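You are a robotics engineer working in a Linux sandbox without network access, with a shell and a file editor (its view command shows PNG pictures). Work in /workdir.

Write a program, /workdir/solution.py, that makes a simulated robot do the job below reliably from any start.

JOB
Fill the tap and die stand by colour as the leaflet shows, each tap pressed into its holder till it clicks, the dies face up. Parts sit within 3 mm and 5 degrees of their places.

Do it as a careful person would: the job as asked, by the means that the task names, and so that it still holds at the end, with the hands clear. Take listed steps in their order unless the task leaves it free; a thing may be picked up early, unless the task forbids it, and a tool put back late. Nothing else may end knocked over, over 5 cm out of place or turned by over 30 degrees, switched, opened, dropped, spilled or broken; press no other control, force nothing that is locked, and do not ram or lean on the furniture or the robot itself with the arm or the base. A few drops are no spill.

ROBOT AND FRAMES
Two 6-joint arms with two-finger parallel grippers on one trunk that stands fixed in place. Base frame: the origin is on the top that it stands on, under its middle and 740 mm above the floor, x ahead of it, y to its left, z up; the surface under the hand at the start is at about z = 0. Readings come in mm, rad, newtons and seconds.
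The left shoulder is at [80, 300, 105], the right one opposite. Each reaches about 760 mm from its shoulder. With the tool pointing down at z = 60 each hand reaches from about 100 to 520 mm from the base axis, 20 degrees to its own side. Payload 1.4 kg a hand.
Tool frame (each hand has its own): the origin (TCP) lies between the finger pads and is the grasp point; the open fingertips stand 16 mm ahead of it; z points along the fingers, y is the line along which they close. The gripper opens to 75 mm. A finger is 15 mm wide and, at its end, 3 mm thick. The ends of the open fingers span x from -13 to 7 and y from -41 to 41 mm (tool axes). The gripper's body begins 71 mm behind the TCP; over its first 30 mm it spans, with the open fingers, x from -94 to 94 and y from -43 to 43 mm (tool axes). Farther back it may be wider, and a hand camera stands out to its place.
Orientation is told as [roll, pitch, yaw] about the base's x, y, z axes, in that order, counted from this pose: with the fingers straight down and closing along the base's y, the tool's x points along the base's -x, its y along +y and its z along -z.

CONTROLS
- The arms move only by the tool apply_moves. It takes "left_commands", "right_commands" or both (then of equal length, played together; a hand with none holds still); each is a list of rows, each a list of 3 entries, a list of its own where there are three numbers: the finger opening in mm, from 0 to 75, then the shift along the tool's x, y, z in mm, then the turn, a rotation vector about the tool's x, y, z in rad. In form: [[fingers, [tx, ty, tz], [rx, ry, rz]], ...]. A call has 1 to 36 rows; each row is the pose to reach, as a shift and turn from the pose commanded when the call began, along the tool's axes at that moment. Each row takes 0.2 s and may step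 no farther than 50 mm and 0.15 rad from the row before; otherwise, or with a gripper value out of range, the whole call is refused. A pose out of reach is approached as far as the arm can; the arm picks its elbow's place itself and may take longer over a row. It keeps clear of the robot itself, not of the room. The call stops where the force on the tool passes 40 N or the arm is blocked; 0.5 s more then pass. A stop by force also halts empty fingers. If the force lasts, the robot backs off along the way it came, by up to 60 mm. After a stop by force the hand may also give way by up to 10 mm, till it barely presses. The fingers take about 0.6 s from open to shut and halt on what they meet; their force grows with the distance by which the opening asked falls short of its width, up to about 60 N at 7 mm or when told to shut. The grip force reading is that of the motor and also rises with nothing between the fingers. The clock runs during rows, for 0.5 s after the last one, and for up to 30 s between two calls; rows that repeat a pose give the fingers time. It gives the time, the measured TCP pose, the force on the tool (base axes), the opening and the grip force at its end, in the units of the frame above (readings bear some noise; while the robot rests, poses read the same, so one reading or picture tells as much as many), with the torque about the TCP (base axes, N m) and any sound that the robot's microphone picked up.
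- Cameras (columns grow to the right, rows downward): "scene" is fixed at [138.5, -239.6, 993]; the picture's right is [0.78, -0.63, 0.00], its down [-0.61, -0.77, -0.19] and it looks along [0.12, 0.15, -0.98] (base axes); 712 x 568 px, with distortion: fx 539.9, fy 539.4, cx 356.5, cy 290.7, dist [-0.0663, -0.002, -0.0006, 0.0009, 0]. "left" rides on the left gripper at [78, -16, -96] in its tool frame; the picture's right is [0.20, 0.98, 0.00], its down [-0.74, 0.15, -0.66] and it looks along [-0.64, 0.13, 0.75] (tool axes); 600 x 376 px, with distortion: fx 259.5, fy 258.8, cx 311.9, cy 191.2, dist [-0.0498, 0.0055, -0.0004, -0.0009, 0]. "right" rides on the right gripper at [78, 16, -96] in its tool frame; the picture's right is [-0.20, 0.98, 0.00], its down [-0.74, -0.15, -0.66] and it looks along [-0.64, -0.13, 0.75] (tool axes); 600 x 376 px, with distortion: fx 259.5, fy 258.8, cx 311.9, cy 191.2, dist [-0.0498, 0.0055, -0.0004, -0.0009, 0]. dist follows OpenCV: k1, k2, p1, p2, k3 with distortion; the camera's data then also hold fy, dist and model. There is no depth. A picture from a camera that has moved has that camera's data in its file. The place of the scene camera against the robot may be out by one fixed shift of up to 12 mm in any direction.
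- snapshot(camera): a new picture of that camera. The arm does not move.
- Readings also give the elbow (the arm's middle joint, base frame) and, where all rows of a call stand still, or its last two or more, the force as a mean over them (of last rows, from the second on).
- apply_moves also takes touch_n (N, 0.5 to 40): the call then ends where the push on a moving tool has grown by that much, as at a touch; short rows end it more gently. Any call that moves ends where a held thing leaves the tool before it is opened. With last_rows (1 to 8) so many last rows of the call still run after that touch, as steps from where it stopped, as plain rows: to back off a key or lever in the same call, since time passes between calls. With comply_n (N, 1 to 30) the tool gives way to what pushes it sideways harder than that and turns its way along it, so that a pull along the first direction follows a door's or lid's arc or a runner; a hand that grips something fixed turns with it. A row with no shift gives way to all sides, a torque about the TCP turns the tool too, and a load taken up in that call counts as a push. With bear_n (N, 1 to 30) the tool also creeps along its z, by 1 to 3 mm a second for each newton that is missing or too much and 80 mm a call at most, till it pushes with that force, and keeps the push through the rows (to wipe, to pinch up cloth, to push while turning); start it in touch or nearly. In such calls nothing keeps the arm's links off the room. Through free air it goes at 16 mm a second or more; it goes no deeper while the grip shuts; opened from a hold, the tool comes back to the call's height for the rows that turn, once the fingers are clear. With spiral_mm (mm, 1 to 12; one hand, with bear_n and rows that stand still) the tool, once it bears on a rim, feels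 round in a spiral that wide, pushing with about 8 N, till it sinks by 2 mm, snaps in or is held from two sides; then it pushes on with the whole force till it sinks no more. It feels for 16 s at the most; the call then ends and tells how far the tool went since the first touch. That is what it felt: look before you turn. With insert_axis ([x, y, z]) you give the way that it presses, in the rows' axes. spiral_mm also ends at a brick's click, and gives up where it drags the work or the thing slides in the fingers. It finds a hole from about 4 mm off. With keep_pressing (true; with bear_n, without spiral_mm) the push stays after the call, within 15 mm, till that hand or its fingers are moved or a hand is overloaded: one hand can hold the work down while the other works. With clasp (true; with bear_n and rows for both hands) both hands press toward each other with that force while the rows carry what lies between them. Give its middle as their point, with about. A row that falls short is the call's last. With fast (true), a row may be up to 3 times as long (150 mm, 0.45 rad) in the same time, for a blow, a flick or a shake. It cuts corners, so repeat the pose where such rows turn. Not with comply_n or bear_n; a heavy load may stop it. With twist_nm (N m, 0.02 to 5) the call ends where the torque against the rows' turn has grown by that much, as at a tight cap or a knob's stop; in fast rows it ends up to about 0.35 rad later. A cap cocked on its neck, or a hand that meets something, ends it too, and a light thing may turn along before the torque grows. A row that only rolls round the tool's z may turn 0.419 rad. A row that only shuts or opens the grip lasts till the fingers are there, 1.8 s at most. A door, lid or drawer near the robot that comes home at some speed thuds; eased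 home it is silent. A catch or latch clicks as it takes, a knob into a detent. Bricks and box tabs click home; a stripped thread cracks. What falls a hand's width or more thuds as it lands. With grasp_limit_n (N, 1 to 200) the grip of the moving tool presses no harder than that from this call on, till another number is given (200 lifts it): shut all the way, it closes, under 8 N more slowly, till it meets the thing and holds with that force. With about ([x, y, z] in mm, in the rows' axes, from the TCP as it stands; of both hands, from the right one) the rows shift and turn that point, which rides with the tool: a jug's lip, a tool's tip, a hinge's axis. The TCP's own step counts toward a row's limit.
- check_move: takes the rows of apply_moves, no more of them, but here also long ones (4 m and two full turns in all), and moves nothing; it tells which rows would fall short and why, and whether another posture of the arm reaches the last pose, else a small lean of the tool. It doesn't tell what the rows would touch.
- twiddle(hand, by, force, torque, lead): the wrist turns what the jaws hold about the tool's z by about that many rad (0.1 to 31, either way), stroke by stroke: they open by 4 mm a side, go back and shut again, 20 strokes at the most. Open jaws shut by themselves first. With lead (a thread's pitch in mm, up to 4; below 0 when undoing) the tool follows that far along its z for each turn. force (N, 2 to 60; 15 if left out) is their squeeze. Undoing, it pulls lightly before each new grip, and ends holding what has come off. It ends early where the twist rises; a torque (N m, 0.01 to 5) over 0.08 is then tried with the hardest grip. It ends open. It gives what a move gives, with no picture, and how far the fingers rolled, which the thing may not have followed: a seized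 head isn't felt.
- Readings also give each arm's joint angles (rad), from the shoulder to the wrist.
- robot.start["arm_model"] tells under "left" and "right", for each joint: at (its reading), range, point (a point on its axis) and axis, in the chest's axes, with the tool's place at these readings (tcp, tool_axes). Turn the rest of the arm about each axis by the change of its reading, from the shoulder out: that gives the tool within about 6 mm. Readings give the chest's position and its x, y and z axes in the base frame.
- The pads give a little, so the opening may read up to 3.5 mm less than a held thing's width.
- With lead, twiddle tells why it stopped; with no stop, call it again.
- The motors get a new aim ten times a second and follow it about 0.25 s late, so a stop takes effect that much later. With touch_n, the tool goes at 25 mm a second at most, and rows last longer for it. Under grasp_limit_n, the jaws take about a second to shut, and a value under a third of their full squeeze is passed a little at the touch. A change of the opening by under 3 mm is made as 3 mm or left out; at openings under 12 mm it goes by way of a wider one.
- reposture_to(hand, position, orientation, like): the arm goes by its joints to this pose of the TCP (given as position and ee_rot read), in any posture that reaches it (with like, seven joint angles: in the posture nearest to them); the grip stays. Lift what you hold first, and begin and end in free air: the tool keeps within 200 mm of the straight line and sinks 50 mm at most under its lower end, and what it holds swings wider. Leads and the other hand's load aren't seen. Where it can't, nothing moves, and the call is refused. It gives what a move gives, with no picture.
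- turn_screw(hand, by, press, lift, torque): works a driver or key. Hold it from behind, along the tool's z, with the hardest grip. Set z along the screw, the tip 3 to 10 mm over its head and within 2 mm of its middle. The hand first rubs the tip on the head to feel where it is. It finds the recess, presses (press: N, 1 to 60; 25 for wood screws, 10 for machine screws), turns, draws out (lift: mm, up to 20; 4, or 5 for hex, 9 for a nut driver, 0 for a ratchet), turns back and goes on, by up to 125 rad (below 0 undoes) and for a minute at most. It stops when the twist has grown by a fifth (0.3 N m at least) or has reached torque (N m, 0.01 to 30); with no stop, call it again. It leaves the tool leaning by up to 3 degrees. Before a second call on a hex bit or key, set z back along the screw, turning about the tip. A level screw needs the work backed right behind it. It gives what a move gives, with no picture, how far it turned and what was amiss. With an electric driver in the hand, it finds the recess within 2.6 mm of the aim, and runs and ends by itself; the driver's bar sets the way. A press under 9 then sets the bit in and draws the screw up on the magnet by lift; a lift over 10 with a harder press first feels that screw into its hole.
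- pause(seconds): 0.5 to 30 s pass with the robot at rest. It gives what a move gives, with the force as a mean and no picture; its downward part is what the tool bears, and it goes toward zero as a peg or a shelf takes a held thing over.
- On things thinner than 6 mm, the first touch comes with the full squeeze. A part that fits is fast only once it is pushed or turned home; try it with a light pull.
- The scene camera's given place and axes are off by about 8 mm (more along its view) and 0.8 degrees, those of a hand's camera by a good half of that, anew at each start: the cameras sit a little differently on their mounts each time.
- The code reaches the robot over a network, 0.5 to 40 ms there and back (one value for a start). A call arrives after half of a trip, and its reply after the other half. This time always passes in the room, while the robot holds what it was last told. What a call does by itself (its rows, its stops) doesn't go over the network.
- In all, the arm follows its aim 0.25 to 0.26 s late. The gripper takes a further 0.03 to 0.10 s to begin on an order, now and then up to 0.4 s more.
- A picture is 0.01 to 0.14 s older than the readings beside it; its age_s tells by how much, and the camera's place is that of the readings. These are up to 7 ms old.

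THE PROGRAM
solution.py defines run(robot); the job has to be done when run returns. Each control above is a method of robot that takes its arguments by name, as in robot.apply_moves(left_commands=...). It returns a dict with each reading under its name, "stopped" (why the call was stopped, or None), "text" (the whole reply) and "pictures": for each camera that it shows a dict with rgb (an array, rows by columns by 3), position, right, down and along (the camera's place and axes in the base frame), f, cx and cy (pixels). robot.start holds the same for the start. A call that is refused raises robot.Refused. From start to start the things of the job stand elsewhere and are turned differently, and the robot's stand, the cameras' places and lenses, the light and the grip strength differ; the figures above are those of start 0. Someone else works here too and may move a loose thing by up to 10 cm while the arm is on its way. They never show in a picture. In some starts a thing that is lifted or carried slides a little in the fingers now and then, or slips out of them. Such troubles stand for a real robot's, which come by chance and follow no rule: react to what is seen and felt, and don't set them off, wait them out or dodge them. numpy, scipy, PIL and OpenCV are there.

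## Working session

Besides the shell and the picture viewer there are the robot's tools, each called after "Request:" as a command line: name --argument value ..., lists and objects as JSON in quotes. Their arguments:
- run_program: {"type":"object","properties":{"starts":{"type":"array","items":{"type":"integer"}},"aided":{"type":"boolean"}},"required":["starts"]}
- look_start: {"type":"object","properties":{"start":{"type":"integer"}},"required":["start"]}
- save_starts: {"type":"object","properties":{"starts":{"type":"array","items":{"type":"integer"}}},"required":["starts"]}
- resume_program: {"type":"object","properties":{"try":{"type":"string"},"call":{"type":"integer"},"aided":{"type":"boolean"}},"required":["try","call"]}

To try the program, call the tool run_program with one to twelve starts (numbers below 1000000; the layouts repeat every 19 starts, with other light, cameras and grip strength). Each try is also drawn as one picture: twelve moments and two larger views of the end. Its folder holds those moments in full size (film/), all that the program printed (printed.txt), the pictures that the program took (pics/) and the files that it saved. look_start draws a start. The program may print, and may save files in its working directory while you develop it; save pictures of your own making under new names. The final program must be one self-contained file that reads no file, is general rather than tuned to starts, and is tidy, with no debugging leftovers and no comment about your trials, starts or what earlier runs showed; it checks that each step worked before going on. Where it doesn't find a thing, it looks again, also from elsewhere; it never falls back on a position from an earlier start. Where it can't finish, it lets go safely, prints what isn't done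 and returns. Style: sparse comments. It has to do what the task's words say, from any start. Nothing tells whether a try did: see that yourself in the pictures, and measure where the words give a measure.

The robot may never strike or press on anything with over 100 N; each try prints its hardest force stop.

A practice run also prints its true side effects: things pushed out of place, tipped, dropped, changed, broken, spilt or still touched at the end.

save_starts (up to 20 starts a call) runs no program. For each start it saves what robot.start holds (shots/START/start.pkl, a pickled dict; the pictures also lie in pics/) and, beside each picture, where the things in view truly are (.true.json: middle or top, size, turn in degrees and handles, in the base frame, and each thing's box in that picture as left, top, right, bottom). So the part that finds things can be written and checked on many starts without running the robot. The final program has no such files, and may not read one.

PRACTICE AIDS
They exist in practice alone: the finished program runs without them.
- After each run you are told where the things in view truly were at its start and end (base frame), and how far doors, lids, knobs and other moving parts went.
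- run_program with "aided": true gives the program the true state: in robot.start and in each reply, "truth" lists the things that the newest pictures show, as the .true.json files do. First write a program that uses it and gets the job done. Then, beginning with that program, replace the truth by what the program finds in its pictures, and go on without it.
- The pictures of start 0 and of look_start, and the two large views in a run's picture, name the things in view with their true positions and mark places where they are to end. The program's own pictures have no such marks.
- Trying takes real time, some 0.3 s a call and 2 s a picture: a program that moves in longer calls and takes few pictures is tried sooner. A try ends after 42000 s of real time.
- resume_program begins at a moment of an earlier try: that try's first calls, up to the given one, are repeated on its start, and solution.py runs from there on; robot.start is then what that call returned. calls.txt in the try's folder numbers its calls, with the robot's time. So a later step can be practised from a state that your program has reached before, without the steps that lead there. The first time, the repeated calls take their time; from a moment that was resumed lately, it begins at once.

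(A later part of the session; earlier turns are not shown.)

```bash
cd /workdir; ls; ls runs | tail -20; wc -l src/* dev/rec.py dev/e9.py solution.py; cat dev/mk.sh; cat dev/e9.py; cat dev/rec.py
```

```text
dev
pics
runs
shots
solution.py
src
start0
tmp
002_start16
003_start3
004_start22
004_start3
006_start41
007_start5
008_start7
009_start101
009_start102
009_start105
009_start112
009_start95
009_start96
010_start95
011_start95
012_start95
012_start96
   165 src/a_geom.py
   453 src/b_vision.py
   330 src/c_arm.py
    65 src/d_space.py
   195 src/e_bench.py
   196 src/f_plan.py
   316 src/g_job.py
    49 dev/rec.py
    11 dev/e9.py
  1780 solution.py
  3560 total
#!/bin/sh
cd /workdir; cat src/[a-z]_*.py "$@" > solution.py; python3 -c "import ast;ast.parse(open('solution.py').read())"; wc -l solution.py


def run(robot):
    global REC
    REC = Recorder(robot)
    try:
        job = Job(REC); job.bench.survey()
        for s in job.bench.shapes[:1] + job.bench.shapes[4:]:
            save_state(job); job.fill(s)
    except Exception: say(traceback.format_exc())
    finish()


import pickle, time, traceback
np.set_printoptions(precision=1, suppress=True, linewidth=200)
class Recorder:
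    def __init__(s, robot):
        s.robot, s.start, s.Refused, s.log = robot, robot.start, robot.Refused, [('start', {}, robot.start)]
    def __getattr__(s, name):
        def call(**kw):
            r = getattr(s.robot, name)(**kw); s.log.append((name, kw, r)); return r
        return call
    def dump(s):
        pickle.dump(s.log, open('log.pkl', 'wb'))
REC = None; SHOWN = []; NOTES = []; T0 = time.time()
def say(*a):
    NOTES.append('%4d ' % (len(REC.log) - 1 if REC else 0) + ' '.join(str(np.round(x, 2) if isinstance(x, (float, list)) and not (isinstance(x, list) and x and isinstance(x[0], str)) else x) for x in a))
def describe(G):
    return '(yaw %d tilt %d)' % (np.degrees(np.arctan2(-G[0, 1], G[1, 1])), round(np.degrees(np.arctan2(-G[2, 0], -G[2, 2]))))
def truth(shape):
    c, k = shape.name.split(); name = c + {'die': ' banded die', 'holder': ' tap holder', 'tap': ' ringed tap'}[k]
    for t in REC.log[-1][2].get('truth') or []:
        if t['name'] == name: say('  TRUE', name, t['centre'], 'tilt', t['tilt'], t['foot_top_z'])
def remark(r):
    ex = [l for l in r.get('text', '').split('\n') if not l.startswith(('left_', 'right_', 'chest', 'clock')) and 'joints allow' not in l and l.strip()]
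    if REC and len(REC.log) > 1 and (ex or r.get('stopped')): say('REMARK', r.get('stopped'), ex)
def compare(shape, T, rim):
    tr = {t['name']: t for t in REC.log[-1][2].get('truth') or []}
    c, k = shape.name.split()
    if k == 'tap' and c + ' ringed tap' in tr and c + ' tap holder' in tr:
        say('  ERR', np.array(tr[c + ' ringed tap']['centre']) - tr[c + ' tap holder']['centre'] - UP * 23 - (at(T, UP * shape.height / 2) - rim))
    name = c + {'die': ' banded die', 'holder': ' tap holder'}.get(k, '')
    if name in tr: say('  ERR', np.array(tr[name]['centre']) - at(T, UP * shape.height / 2), 'rim', rim)
def show(view, items, tag):
    SHOWN.append((len(REC.log) - 1, tag, view.T.copy(), [(s.name, T.copy()) for s, T in items]))
def finish():
    REC.dump(); pickle.dump(SHOWN, open('shown.pkl', 'wb')); open('notes.txt', 'w').write('\n'.join(NOTES) + '\n')
    print('real time %.0f' % (time.time() - T0))
class _P(pickle.Pickler):
    def persistent_id(s, o):
        if isinstance(o, type) and globals().get(o.__name__) is o and o.__module__ == Job.__module__: return o.__name__
        if type(o).__name__ == 'Recorder': return 'REC'
class _U(pickle.Unpickler):
    def persistent_load(s, n): return globals()[n]
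def save_state(job, folder='.'):
    job.bench.views = None; field, job.bench.ground.field = job.bench.ground.field, None
    _P(open('%s/state_%d.pkl' % (folder, len(REC.log) - 1), 'wb')).dump(job)
    job.bench.ground.field = field
def load_state(path):
    return _U(open(path, 'rb')).load()
```

```bash
cd /workdir; cat src/a_geom.py src/b_vision.py
```

```text
import functools
import itertools

import cv2
import numpy as np
from scipy import ndimage
from scipy.spatial.transform import Rotation

UP = np.array([0.0, 0.0, 1.0])
DOWN = np.diag([-1.0, 1.0, -1.0])
COLOURS = ("yellow", "red", "green", "blue")


class Snag(Exception):
    """A step did not go as planned."""


# ---------------------------------------------------------------- geometry

def unit(v):
    return v / np.maximum(np.linalg.norm(v, axis=-1, keepdims=True), 1e-9)


def cross(a, b):
    a, b = np.asarray(a), np.asarray(b)
    return a[..., [1, 2, 0]] * b[..., [2, 0, 1]] - a[..., [2, 0, 1]] * b[..., [1, 2, 0]]


def norm(v):
    return np.linalg.norm(v, axis=-1)


def rot(v):
    return cv2.Rodrigues(np.asarray(v, float))[0]


def rotvec(R):
    return Rotation.from_matrix(R).as_rotvec()


def pose(R=None, p=(0, 0, 0)):
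    T = np.eye(4)
    if R is not None:
        T[:3, :3] = R
    T[:3, 3] = p
    return T


def inv(T):
    return pose(T[:3, :3].T, -T[:3, :3].T @ T[:3, 3])


def at(T, P):
    return np.asarray(P, float) @ T[:3, :3].T + T[:3, 3]


def shifted(T, d):
    return pose(T[:3, :3], T[:3, 3] + d)


def nudged(T, x):
    return T @ pose(rot(x[:3]), x[3:6])


def flat(x, y, z=0.0, yaw=0.0):
    return pose(rot(UP * yaw), (x, y, z))


def tool_rot(yaw, tilt):
    """Fingers closing level, leaning by tilt towards the heading yaw."""
    return rot(UP * yaw) @ rot([0, -tilt, 0]) @ DOWN


def turn_onto(a, b):
    c = cross(a, b)
    return rot(unit(c) * np.arctan2(np.linalg.norm(c), a @ b))


def angle(a, b):
    return np.degrees(np.arctan2(np.linalg.norm(cross(a, b)), a @ b))


def between(A, B, f):
    return pose(rot(rotvec(B[:3, :3] @ A[:3, :3].T) * f) @ A[:3, :3], A[:3, 3] * (1 - f) + B[:3, 3] * f)


def wrap(a):
    return (a + np.pi) % (2 * np.pi) - np.pi


JOINTS = [0, 1, 3, 4, 5, 6]


class Chain:
    """Kinematics of one arm, referred to its upright posture."""
    ZERO = np.array([0, 0, 0, 0, np.pi / 2, 0])
    lean = np.eye(4)

    def __init__(self, model, chest):
        self.limits = np.array(model["range"])[JOINTS]
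        self.zero = np.array(model["at"])[JOINTS]
        self.point = np.array(model["point"])[JOINTS] + chest
        self.axis = unit(np.array(model["axis"])[JOINTS])
        self.tool = pose(Rotation.from_matrix(np.array(model["tool_axes"]).T).as_matrix(), model["tcp"] + chest)
        tool, self.point, axis = self.links(self.ZERO)
        self.zero, self.axis, self.tool = self.ZERO, np.round(axis), pose(None, tool[:3, 3])
        self.base = self.point[0, :2].copy()
        self.point[:, 1] = self.tool[1, 3] = self.base[1]
        self.wrist = np.array([self.point[5, 0], self.base[1], self.point[4, 2]])

    def links(self, q):
        T, points, axes = self.lean, [], []
        for p, a, turn in zip(self.point, self.axis, q - self.zero):
            points.append(at(T, p))
            axes.append(T[:3, :3] @ a)
            R = rot(a * turn)
            T = T @ pose(R, p - R @ p)
        return T @ self.tool, np.array(points), np.array(axes)

    def frames(self, Q):
        """Each link's displacement from the upright posture, for many postures at once."""
        T, out = self.lean, []
        for p, a, turn in zip(self.point, self.axis, (Q - self.zero).T):
            K, M = cross(np.eye(3), a), np.tile(np.eye(4), (len(Q), 1, 1))
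            M[:, :3, :3] += np.sin(turn)[:, None, None] * K + (1 - np.cos(turn))[:, None, None] * (K @ K)
            M[:, :3, 3] = p - M[:, :3, :3] @ p
            T = T @ M
            out.append(T)
        return out

    def fk(self, q):
        return self.links(q)[0]

    def jacobian(self, q, point=(0, 0, 0)):
        T, points, axes = self.links(q)
        return np.vstack([cross(axes, at(T, point) - points).T, axes.T])

    def ik(self, T):
        T = inv(self.lean) @ T
        R, P = T[:3, :3], self.point
        W = T[:3, 3] - R @ (self.tool[:3, 3] - self.wrist)
        heading = np.arctan2(W[1] - self.base[1], W[0] - self.base[0])
        R = rot(-UP * heading) @ R
        pitch = np.arctan2(R[0, 2], R[2, 2]) % (2 * np.pi)
        swing, roll = -np.arcsin(np.clip(R[1, 2], -1, 1)), np.arctan2(R[1, 0], R[1, 1])
        upper, fore, hand = (complex(d[2], d[0]) for d in (P[2] - P[1], P[3] - P[2], self.wrist - P[3]))
        goal = complex(W[2] - P[1, 2], np.hypot(*(W[:2] - self.base)) - P[1, 0] + P[0, 0]) - hand * np.exp(1j * pitch)
        c = (abs(goal) ** 2 - abs(upper) ** 2 - abs(fore) ** 2) / (2 * abs(upper) * abs(fore))
        if abs(c) > 1:
            return None
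        elbow = np.arccos(c) - np.angle(fore / upper)
        shoulder = np.angle(goal / (upper + fore * np.exp(1j * elbow)))
        return self.ZERO + np.array([heading * self.axis[0, 2], shoulder, elbow, pitch - shoulder - elbow,
                                     swing * self.axis[4, 0], roll * self.axis[5, 2]])

    def margin(self, q):
        return -1.0 if q is None else min((q - self.limits[:, 0]).min(), (self.limits[:, 1] - q).min())

    def weight(self, q):
        """Rough gravity torque on each joint, N m."""
        T, points, axes = self.links(q)
        masses = ((1, 1.2, points[1:3].mean(0)), (2, 1.0, points[2:4].mean(0)), (3, 0.45, points[4]),
                  (5, 0.9, at(T, (-35, 0, -100))))
        lever = np.array([sum(m * (p - points[j]) for last, m, p in masses if last >= j) for j in range(6)])
        return -9.81e-3 * (lever[:, 1] * axes[:, 0] - lever[:, 0] * axes[:, 1])


# ---------------------------------------------------------------- pictures

YELLOW, RED, GREEN, BLUE, TABLE, WOOD, STEEL, LIGHT = range(8)


def ramp(x, a, b):
    return np.clip((x - a) / (b - a), 0, 1)


def colour_maps(rgb):
    """Per pixel, how much it looks like each material, after white balance."""
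    log, value = np.log(rgb + 8), rgb.max(2)
    rg, gb = log[..., 0] - log[..., 1], log[..., 1] - log[..., 2]
    neutral = (np.abs(rg) < 0.16) & (np.abs(gb - 0.05) < 0.17) & (gb - rg < 0.3) & (value > 80) & (value < 245)
    cast = (np.median(rg[neutral]), np.median(gb[neutral])) if neutral.sum() > 1000 else (0, 0.06)
    rg, gb, lit = rg - float(cast[0]), gb - float(cast[1]), ramp(value, 14, 28)
    yellow = ramp(gb - 1.4 * np.abs(rg), 0.1, 0.8)
    red = ramp(rg - 0.45 * np.maximum(gb, 0), 0.05, 0.55)
    green = ramp(np.minimum(-rg, 1.5 * gb), 0.4, 0.9)
    blue = ramp(-rg - gb - 2 * np.maximum(gb, 0), 0.15, 0.9)
    table = ramp(np.minimum(-rg, 2 * gb), 0.06, 0.16) * (1 - green)
    wood = ramp(np.minimum(rg, gb), 0.1, 0.27) * ramp(np.maximum(red, yellow), 0.8, 0.3)
    steel = ramp(np.hypot(rg, gb), 0.24, 0.08) * ramp(value, 45, 70)
    return np.array([m * lit for m in (yellow, red, green, blue, table, wood, steel)] + [log.mean(2) * 1.5], np.float32)


def sample(image, uv, smooth=cv2.INTER_LINEAR):
    shape = uv.shape[:-1]
    uv = np.clip(uv, -3e4, 3e4).astype(np.float32).reshape(-1, shape[-1], 2)
    out = cv2.remap(image, uv, None, smooth, borderMode=cv2.BORDER_REPLICATE)
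    return out.reshape(shape + image.shape[2:])


class View:
    """One picture with the pose of its camera."""

    def __init__(self, picture):
        self.rgb = cv2.GaussianBlur(np.asarray(picture["rgb"], np.float32), (0, 0), 0.7)
        self.maps = colour_maps(self.rgb)
        self.size = np.array(self.rgb.shape[1::-1])
        self.focal = np.array([picture["f"], picture.get("fy", picture["f"])], float)
        self.centre = np.array([picture["cx"], picture["cy"]], float)
        self.dist = np.array(picture.get("dist", np.zeros(5)), float)
        axes = np.array([picture["right"], picture["down"], picture["along"]], float).T
        self.T = pose(Rotation.from_matrix(axes).as_matrix(), picture["position"])
        self.open = np.ones(self.rgb.shape[:2], np.uint8)
        self.source, self.state, self.plan = None, None, (None,)

    @property
    def eye(self):
        return self.T[:3, 3]

    def project(self, P, T=None):
        T = self.T if T is None else T
        X = (np.asarray(P, float) - T[:3, 3]) @ T[:3, :3]
        z = np.maximum(X[..., 2], 1e-3)
        x, y = X[..., 0] / z, X[..., 1] / z
        r2 = np.minimum(x * x + y * y, 4)
        k1, k2, p1, p2, k3 = self.dist
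        g = 1 + r2 * (k1 + r2 * (k2 + r2 * k3))
        return np.stack([x * g + 2 * p1 * x * y + p2 * (r2 + 2 * x * x),
                         y * g + 2 * p2 * x * y + p1 * (r2 + 2 * y * y)], -1) * self.focal + self.centre

    def rays(self, uv):
        K = np.array([[self.focal[0], 0, self.centre[0]], [0, self.focal[1], self.centre[1]], [0, 0, 1]])
        xy = cv2.undistortPoints(np.asarray(uv, float).reshape(-1, 1, 2), K, self.dist).reshape(-1, 2)
        return unit(np.c_[xy, np.ones(len(xy))]) @ self.T[:3, :3].T

    def on_plane(self, uv, z):
        d = self.rays(uv)
        return self.eye + d * ((z - self.eye[2]) / np.minimum(d[:, 2], -1e-3))[:, None]

    def sees(self, uv, border=3):
        ok = ((uv >= border) & (uv < self.size - 1 - border)).all(-1)
        ij = np.where(ok[..., None], uv, 0).round().astype(int)
        return ok & (self.open[ij[..., 1], ij[..., 0]] > 0)

    def kind_at(self, kind, uv):
        uv = np.clip(uv, 0, self.size - 1.001)
        uv[..., 1] += kind * self.size[1]
        return sample(self.maps.reshape(-1, self.size[0]), uv)

    def scale(self, p):
        """Pixels per millimetre at a point."""
        return self.focal[0] / max((p - self.eye) @ self.T[:3, 2], 20.0)


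# ---------------------------------------------------------------- shapes

def edges(P, along, out, kind, side=1):
    """Rows of edge samples: point, tangent, outward way, material, and the side it lies on (0: any step in colour)."""
    rows = np.empty((len(P), 11))
    rows[:, :3], rows[:, 3:6], rows[:, 6:9], rows[:, 9], rows[:, 10] = P, along, out, kind, side
    return rows


def line(a, b, out, kind, n, side=1):
    a, b = np.array(a, float), np.array(b, float)
    f = 0.1 + 0.8 * np.arange(n)[:, None] / max(n - 1, 1)
    return edges(a + (b - a) * f, unit(b - a), out, kind, side)


@functools.cache
def spokes(n):
    a = (np.arange(n) + 0.5) * 2 * np.pi / n
    out = np.c_[np.cos(a), np.sin(a), np.zeros(n)]
    return out, cross(UP, out)


def circle(centre, r, kind, n, side=1):
    out, along = spokes(n)
    return edges(centre + r * out, along, out, kind, side)


def rectangle(centre, hx, hy, kind, nx, ny):
    c = np.array(centre, float)
    return np.vstack([line(c + (s * hx, -hy, 0), c + (s * hx, hy, 0), (s, 0, 0), kind, ny) for s in (1, -1)]
                     + [line(c + (-hx, s * hy, 0), c + (hx, s * hy, 0), (0, s, 0), kind, nx) for s in (1, -1)])


def limbs(eye, r, z0, z1, kind, n):
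    spread = np.arccos(min(r / max(np.hypot(eye[0], eye[1]), 1e-6), 1.0))
    if spread < 0.5:
        return np.zeros((0, 11))
    rows = []
    for a in np.arctan2(eye[1], eye[0]) + np.array([spread, -spread]):
        out = np.array([np.cos(a), np.sin(a), 0])
        rows.append(line(r * out + UP * z0, r * out + UP * z1, out, kind, n))
    return np.vstack(rows)


def facing(rows, eye):
    return ((eye - rows[:, :3]) * rows[:, 6:9]).sum(1) > 0


def blocked(P, eye, r, z0, z1):
    """Whether an upright cylinder lies between the points and the eye."""
    d = eye - P
    a, b = np.maximum((d[:, :2] ** 2).sum(1), 1e-9), (P[:, :2] * d[:, :2]).sum(1)
    disc = b * b - a * ((P[:, :2] ** 2).sum(1) - r * r)
    root = np.sqrt(np.maximum(disc, 0))
    dz = np.where(np.abs(d[:, 2]) < 1e-6, 1e-6, d[:, 2])
    t0, t1 = (z0 - P[:, 2]) / dz, (z1 - P[:, 2]) / dz
    first = np.maximum(np.maximum((-b - root) / a, np.minimum(t0, t1)), 0)
    return (disc > 0) & (first < np.minimum(np.minimum((-b + root) / a, np.maximum(t0, t1)), 1))


def drum(eye, r, z0, z1, kind, n, m, side=1):
    """The silhouette of a cylinder."""
    rows = [limbs(eye, r, z0, z1, kind, m)]
    for z, way in ((z1, 1), (z0, -1)):
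        rim = circle(UP * z, r, kind, n)
        rows.append(rim[facing(rim, eye) != ((eye[2] - z) * way > 0)])
        rows[-1][:, 8] = way
    rows = np.vstack(rows)
    rows[:, 10] = side
    return rows


def stripe(eye, r, z0, z1, kind, n):
    """Both edges of a painted band, where it faces the eye."""
    rows = []
    for z, way in ((z1, 1), (z0, -1)):
        rim = circle(UP * z, r, kind, n)
        rim = rim[(unit(eye - rim[:, :3]) * rim[:, 6:9]).sum(1) > 0.35]
        rim[:, 6:9] = UP * way
        rows.append(rim)
    return np.vstack(rows)


PAD = np.array([0.0, 0.0, 12.0])


def toe(tilt):
    """How far the fingertips reach below the pad's point."""
    return 4 * np.cos(tilt) + 6 * abs(np.sin(tilt))


class Part:
    """A round part, with its origin in the middle of its foot."""

    def __init__(self, colour):
        self.colour, self.name = colour, COLOURS[colour] + " " + type(self).__name__.lower()

    def visible(self, rows, eye):
        rows = np.vstack(rows)
        for r, z0, z1 in self.solids:
            rows = rows[~blocked(rows[:, :3], eye, r - 0.5, z0 + 0.5, z1 - 0.5)]
        return rows


class Die(Part):
    rest, depth = 0.0, 4.0

    def __init__(self, colour):
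        super().__init__(colour)
        self.radius, self.height = ((15, 11), (19, 14), (22.5, 18), (27.5, 22))[colour]
        self.solids = [(self.radius, 0, self.height)]
        self.weight = 6.3e-5 * np.pi * self.radius ** 2 * self.height
        self.spot = STEEL, self.height, np.array([0.65, 0.9, 1.15, 1.5]) * self.radius
        self.place = np.array([-17.5, Stand.COLUMNS[colour], Stand.height - self.depth])
        self.k = np.array([0.5, 0.4, 0.0, 0.0, 1.0, 2.0, 0.1])

    def hold(self, tilt):
        return PAD, (3.5, 5, 6.5, 8)[self.colour] + toe(tilt)

    def outline(self, eye):
        r, h, k = self.radius, self.height, self.k
        way = np.sign(eye[2] - h / 2)
        far = circle(UP * (h / 2 + way * (h / 2 - k[0])), r - k[1], STEEL, 48)
        near = circle(UP * (h / 2 + way * (h / 2 - k[4])), r - k[2], LIGHT, 48)
        return np.vstack([far[~facing(far, eye)], near[facing(near, eye)],
                          stripe(eye, r + k[6], h / 2 + k[3] - k[5], h / 2 + k[3] + k[5], self.colour, 32)])


class Holder(Part):
    radius, height, weight, rest, depth = 19.0, 46.0, 1.5, 0.0, 20.0
    solids = [(12.2, 0, 20), (18.9, 21, 38.5), (13, 38.5, 45.4)]

    def __init__(self, colour):
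        super().__init__(colour)
        self.spot = colour, 28.0, np.array([0, 17, 32, 45])
        self.place = np.array([42.5, Stand.COLUMNS[colour], Stand.height - self.depth])
        self.k = np.array([18.95, 21.3, 38.4, 13.0, 45.3, 12.2, 0.5])

    def hold(self, tilt):
        return PAD, 24 + toe(tilt)

    def outline(self, eye):
        k = self.k
        nose = drum(eye, k[3], 41, k[4], STEEL, 32, 0)
        stub = drum(eye, k[5], k[6], 19, LIGHT, 24, 5, -1)
        return self.visible([drum(eye, k[0], k[1], k[2], self.colour, 40, 6), nose[nose[:, 2] > 44], stub[stub[:, 2] < 18.5]], eye)


class Tap(Part):
    rest, depth = 5.0, 28.0

    def __init__(self, colour):
        super().__init__(colour)
        self.radius, self.shank, self.height = ((5, 4.9, 88), (7, 5.5, 98), (8.5, 7, 112), (10.5, 7.9, 118))[colour]
        self.solids = [(self.shank, 0, self.height - 32), (self.radius, self.height - 32, self.height)]
        self.weight = 7.5e-5 * np.pi * self.shank ** 2 * self.height
        self.spot = colour, 55.0, np.array([0, 4, 16, 26])
        self.place = np.array([42.5, Stand.COLUMNS[colour], Stand.height - Holder.depth + Holder.height - self.depth])
        self.ring = (47.2, 46.8, 48.2, 48.8)[colour]

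    def hold(self, tilt):
        return np.array([-2.0, 0, 3]), self.height - 12

    def outline(self, eye):
        r, z0, z1 = self.shank + 0.1, self.ring, self.ring + 5.6
        sides = limbs(eye, self.shank, 16, z0, LIGHT, 8)
        sides[:, 10] = 0
        return np.vstack([stripe(eye, r, z0, z1, self.colour, 24), limbs(eye, r, z0 + 0.5, z1 - 0.5, self.colour, 4), sides])


class Plinth:
    """The stand or the rack, as far as it hides the foot of a part in it."""
    solids, height = [(40, 0, 25)], 27


class Stand:
    COLUMNS = (102.0, 37.0, -30.0, -102.0)
    name, solids, height, half = "stand", (), 26.0, np.array([69.2, 140.1])

    def label(self, colour):
        return np.array([-57.15, self.COLUMNS[colour], self.height])

    def outline(self, eye):
        rim = rectangle(UP * self.height, *self.half, WOOD, 16, 32)
        rows = [rim[~facing(rim, eye)]]
        for colour, y in enumerate(self.COLUMNS):
            rows += [circle((42.45, y, self.height), 12.85, LIGHT, 20, -1), rectangle(self.label(colour), 8.2, 22.2, colour, 3, 8)]
        return np.vstack(rows)


# ---------------------------------------------------------------- edge fitting

def pixel_normals(view, T, rows):
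    p = view.project(at(T, rows[:, :3]))
    t = unit(view.project(at(T, rows[:, :3] + 0.3 * rows[:, 3:6])) - p)
    n = np.c_[t[:, 1], -t[:, 0]]
    way = ((view.project(at(T, rows[:, :3] + 0.3 * rows[:, 6:9])) - p) * n).sum(1)
    return p, n * np.where(way < 0, -1, 1)[:, None]


def exposed(view, shape, T, others=()):
    rows = shape.outline(at(inv(T), view.eye))
    P = at(T, rows[:, :3])
    keep = view.sees(view.project(P))
    for other, where in others:
        if isinstance(shape, Part) and norm(cross(where[:3, 3] - T[:3, 3], unit(view.eye - T[:3, 3]))) > other.height + shape.height + 30:
            continue
        back = inv(where)
        for r, z0, z1 in other.solids:
            keep &= ~blocked(at(back, P), at(back, view.eye), r + 2, z0 - 1, z1 + 2)
    return rows[keep], keep.mean() if len(keep) else 0.0


def contrast(view, rows, p, n, step):
    """How well the pixels p separate each sample's material from its surroundings, 0 to 1."""
    kind, side = rows[:, 9].astype(int), rows[:, 10]
    rise = side * (view.kind_at(kind, p - step * n) - view.kind_at(kind, p + step * n))
    if not side.all():
        rise = np.where(side, rise, 1.5 * norm(np.log((sample(view.rgb, p - step * n) + 8) / (sample(view.rgb, p + step * n) + 8))))
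    return np.clip(rise, 0, 1)


def trace(view, T, rows, reach):
    p, n = pixel_normals(view, T, rows)
    s = np.arange(-reach - 1, reach + 1.01, 0.5)
    G = p + n * s[:, None, None]
    colour = sample(view.rgb, G, cv2.INTER_CUBIC)
    slope, s = np.linalg.norm(colour[2:] - colour[:-2], axis=-1), s[1:-1]
    fitting = contrast(view, rows, G[1:-1], n, 1.5)
    peak = (slope[1:-1] >= slope[:-2]) & (slope[1:-1] >= slope[2:])
    merit = (np.sqrt(slope) * fitting * np.exp(-0.5 * (s[:, None] / reach) ** 2))[1:-1] * peak
    j, i = merit.argmax(0) + 1, np.arange(len(p))
    a, b, c = slope[j - 1, i], slope[j, i], slope[j + 1, i]
    offset = s[j] + 0.25 * np.clip((a - c) / np.minimum(a - 2 * b + c, -1e-6), -1, 1)
    weight = ramp(fitting[j, i], 0.08, 0.3) * ramp(b, 2, 6) * (merit.max(0) > 0)
    return p + n * offset[:, None], n, weight


def best_shift(view, shape, T, shifts, others=(), step=2.0):
    rows = exposed(view, shape, T, others)[0]
    if len(rows) < 8:
        return T
    n = pixel_normals(view, T, rows)[1]
    p = view.project(at(T, rows[:, :3]) + shifts[:, None])
    score = (np.sqrt(contrast(view, rows, p, n, step)) * view.sees(p)).mean(1)
    far = np.linalg.norm(shifts, axis=1)
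    return shifted(T, shifts[np.argmax(score - 0.03 * far / far.max())])


def disc(radius, step):
    g = np.arange(-int(radius / step), int(radius / step) + 1) * step
    P = np.stack(np.meshgrid(g, g, [0.0]), -1).reshape(-1, 3)
    return P[np.linalg.norm(P, axis=1) <= radius]


class Fit:
    """Pose of a shape from its edges in a picture; spread is the prior's sigma in the shape's own axes."""

    def __init__(self, view, shape, T, spread, others=(), reaches=(5, 3, 2)):
        spread = np.asarray(spread, float)
        prior = np.linalg.inv(np.diag(spread ** 2) if spread.ndim == 1 else spread)
        start, x = T, np.zeros(6)
        self.T, self.info, self.support, self.count, self.shown = T, np.zeros((6, 6)), 0.0, 0, 0.0
        self.view, self.camera, self.shape = view, view.T, shape
        for reach in reaches:
            rows, self.shown = exposed(view, shape, self.T, others)
            if len(rows) < 8:
                self.support = self.count = 0.0
                return
            q, n, w = trace(view, self.T, rows, reach)
            P, sigma = rows[:, :3], 0.4 * np.sqrt(max(len(rows) / 25, 1))
            for _ in range(4):
                p = view.project(at(self.T, P + 1e-4 * np.eye(4, 3, -1)[:, None]))
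                e, slope = ((p[0] - q) * n).sum(1), ((p[1:] - p[0]) * n).sum(2).T * 1e4
                A = np.hstack([cross(P, slope), slope])
                k = w / (1 + (e / (0.25 * reach)) ** 2) / sigma ** 2
                self.info = A.T @ (A * k[:, None])
                x = x - np.linalg.solve(self.info + prior, A.T @ (k * e) + prior @ x)
                self.T = nudged(start, x)
            good = (np.abs(((view.project(at(self.T, P)) - q) * n).sum(1)) < 1.0) * w
            self.support, self.count = good.mean(), good.sum()
        self.cov = np.linalg.inv(self.info + prior)


class Fingers:
    """Outline of the two fingers in the tool frame."""
    INNER = np.array([[6, 0, 16], [-4.7, 0, 16.2], [-14.2, 0, 6], [-21.9, 0, -4], [-31.7, 0, -18], [-41.8, 0, -32]])
    OUTER = np.array([[6, 2.6, 16], [6.7, 7, -11.5], [7.2, 19.2, -42]])

    def __init__(self, gap):
        self.gap = gap

    def outline(self, eye):
        rows = []
        for s in (1, -1):
            inner, outer = (V * (1, s, 1) + (0, s * self.gap / 2, 0) for V in (self.INNER, self.OUTER))
            rows += [line(a, b, (-1, -s, 1), LIGHT, n, -1) for a, b, n in zip(inner, inner[1:], (4, 5, 5, 6, 6))]
            rows += [line(a, b, (0, s, 0), LIGHT, n, -1) for a, b, n in zip(outer, outer[1:], (12, 18))]
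            rows.append(line(inner[0], outer[0], UP, LIGHT, 2, -1))
        return np.vstack(rows)

    def hulls(self):
        tip = [(x, y, 16) for x in (6, -5) for y in (0, 2.6)]
        waist = [(x, y, -11.5) for x in (7, -28) for y in (0, 7)]
        root = [(x, y, z) for x, z in ((7, -42), (5, -54), (-15, -80), (-60, -55)) for y in (0, 26)]
        parts = [np.array(V) * (1, s, 1) + (0, s * self.gap / 2, 0) for V in (tip + waist, waist + root) for s in (1, -1)]
        wide = max(self.gap / 2 + 28, 52)
        return parts + [np.array([(x, y, z) for x in (-8, -90) for y in (-wide, wide) for z in (-60, -110)])]

    def balls(self):
        out = []
        for z, back, thick in ((14.5, -5, 3), (7, -13, 4), (-3, -21, 6), (-14, -29, 9), (-28, -39, 14), (-44, -52, 20), (-60, -70, 26)):
            r = thick / 2
            for x in np.linspace(back + r, 7 - r, int((7 - back) / (r + 8)) + 1):
                out += [(x, s * (self.gap / 2 + r), z, r) for s in (1, -1)]
        return out


# ---------------------------------------------------------------- searching a picture

FIELD = np.mgrid[-70:740:3, -720:460:3, 0:1].astype(float)[..., 0].transpose(1, 2, 0)


def annulus(inner, outer):
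    g = np.arange(-int(outer / 3), int(outer / 3) + 1) * 3
    d = np.hypot(*np.meshgrid(g, g))
    K = ((d >= inner) & (d <= outer)).astype(np.float32)
    return K / K.sum()


def spots(view, kind, z, radii, count=3, allowed=True):
    """Places at height z where the picture shows a patch of one material, of about the given size."""
    key = z, view.T.tobytes()
    if view.plan[0] != key:
        P = FIELD + UP * z
        uv, ahead = view.project(P), (P - view.eye) @ view.T[:3, 2]
        view.plan = key, uv, view.sees(uv) & (ahead > 0.55 * np.linalg.norm(P - view.eye, axis=-1)) & (view.focal[0] > 0.4 * ahead)
    plan = sample(view.maps[kind], view.plan[1]) * view.plan[2]
    score = cv2.filter2D(plan, -1, annulus(*radii[:2])) - cv2.filter2D(plan, -1, annulus(*radii[2:]))
    i, j = np.nonzero((score >= cv2.dilate(score, np.ones((9, 9)))) & (score > 0.2) & allowed)
    out = []
    for p in FIELD[i, j][np.argsort(-score[i, j])]:
        if len(out) < count and all(np.linalg.norm(p - o) > 20 for o in out):
            out.append(p)
    return out


def find_stand(view, stand):
    """The stand's best fit in a picture, starting from pairs of its labels."""
    labels = [spots(view, c, stand.height, (0, 8, 32, 45), 5) for c in range(4)]
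    guesses = []
    for a, b in itertools.combinations(range(4), 2):
        for p, q in itertools.product(labels[a], labels[b]):
            if 0.75 < np.linalg.norm(p - q) / (stand.COLUMNS[a] - stand.COLUMNS[b]) < 1.3:
                T = flat(0, 0, 0, np.arctan2(q[0] - p[0], p[1] - q[1]))
                T = shifted(T, (p + q - at(T, stand.label(a) + stand.label(b))) * (0.5, 0.5, 0))
                uv = view.project(at(T, [(x, y, stand.height) for x in (-30, 0, 20) for y in range(-120, 121, 30)]))
                near = sum(any(np.linalg.norm((at(T, stand.label(c)) - p)[:2]) < 22 for p in labels[c]) for c in range(4))
                guesses.append((near + 4 * (view.kind_at(WOOD, uv) * view.sees(uv)).mean(), T))
    fits = []
    for merit, T in sorted(guesses, key=lambda g: -g[0])[:3]:
        T = Fit(view, stand, T, [0.05] * 3 + [15] * 3, reaches=(10, 8, 5)).T
        fits.append(Fit(view, stand, T, [0.05] * 3 + [15] * 3))
    return max(fits, key=lambda f: f.count, default=None)
```

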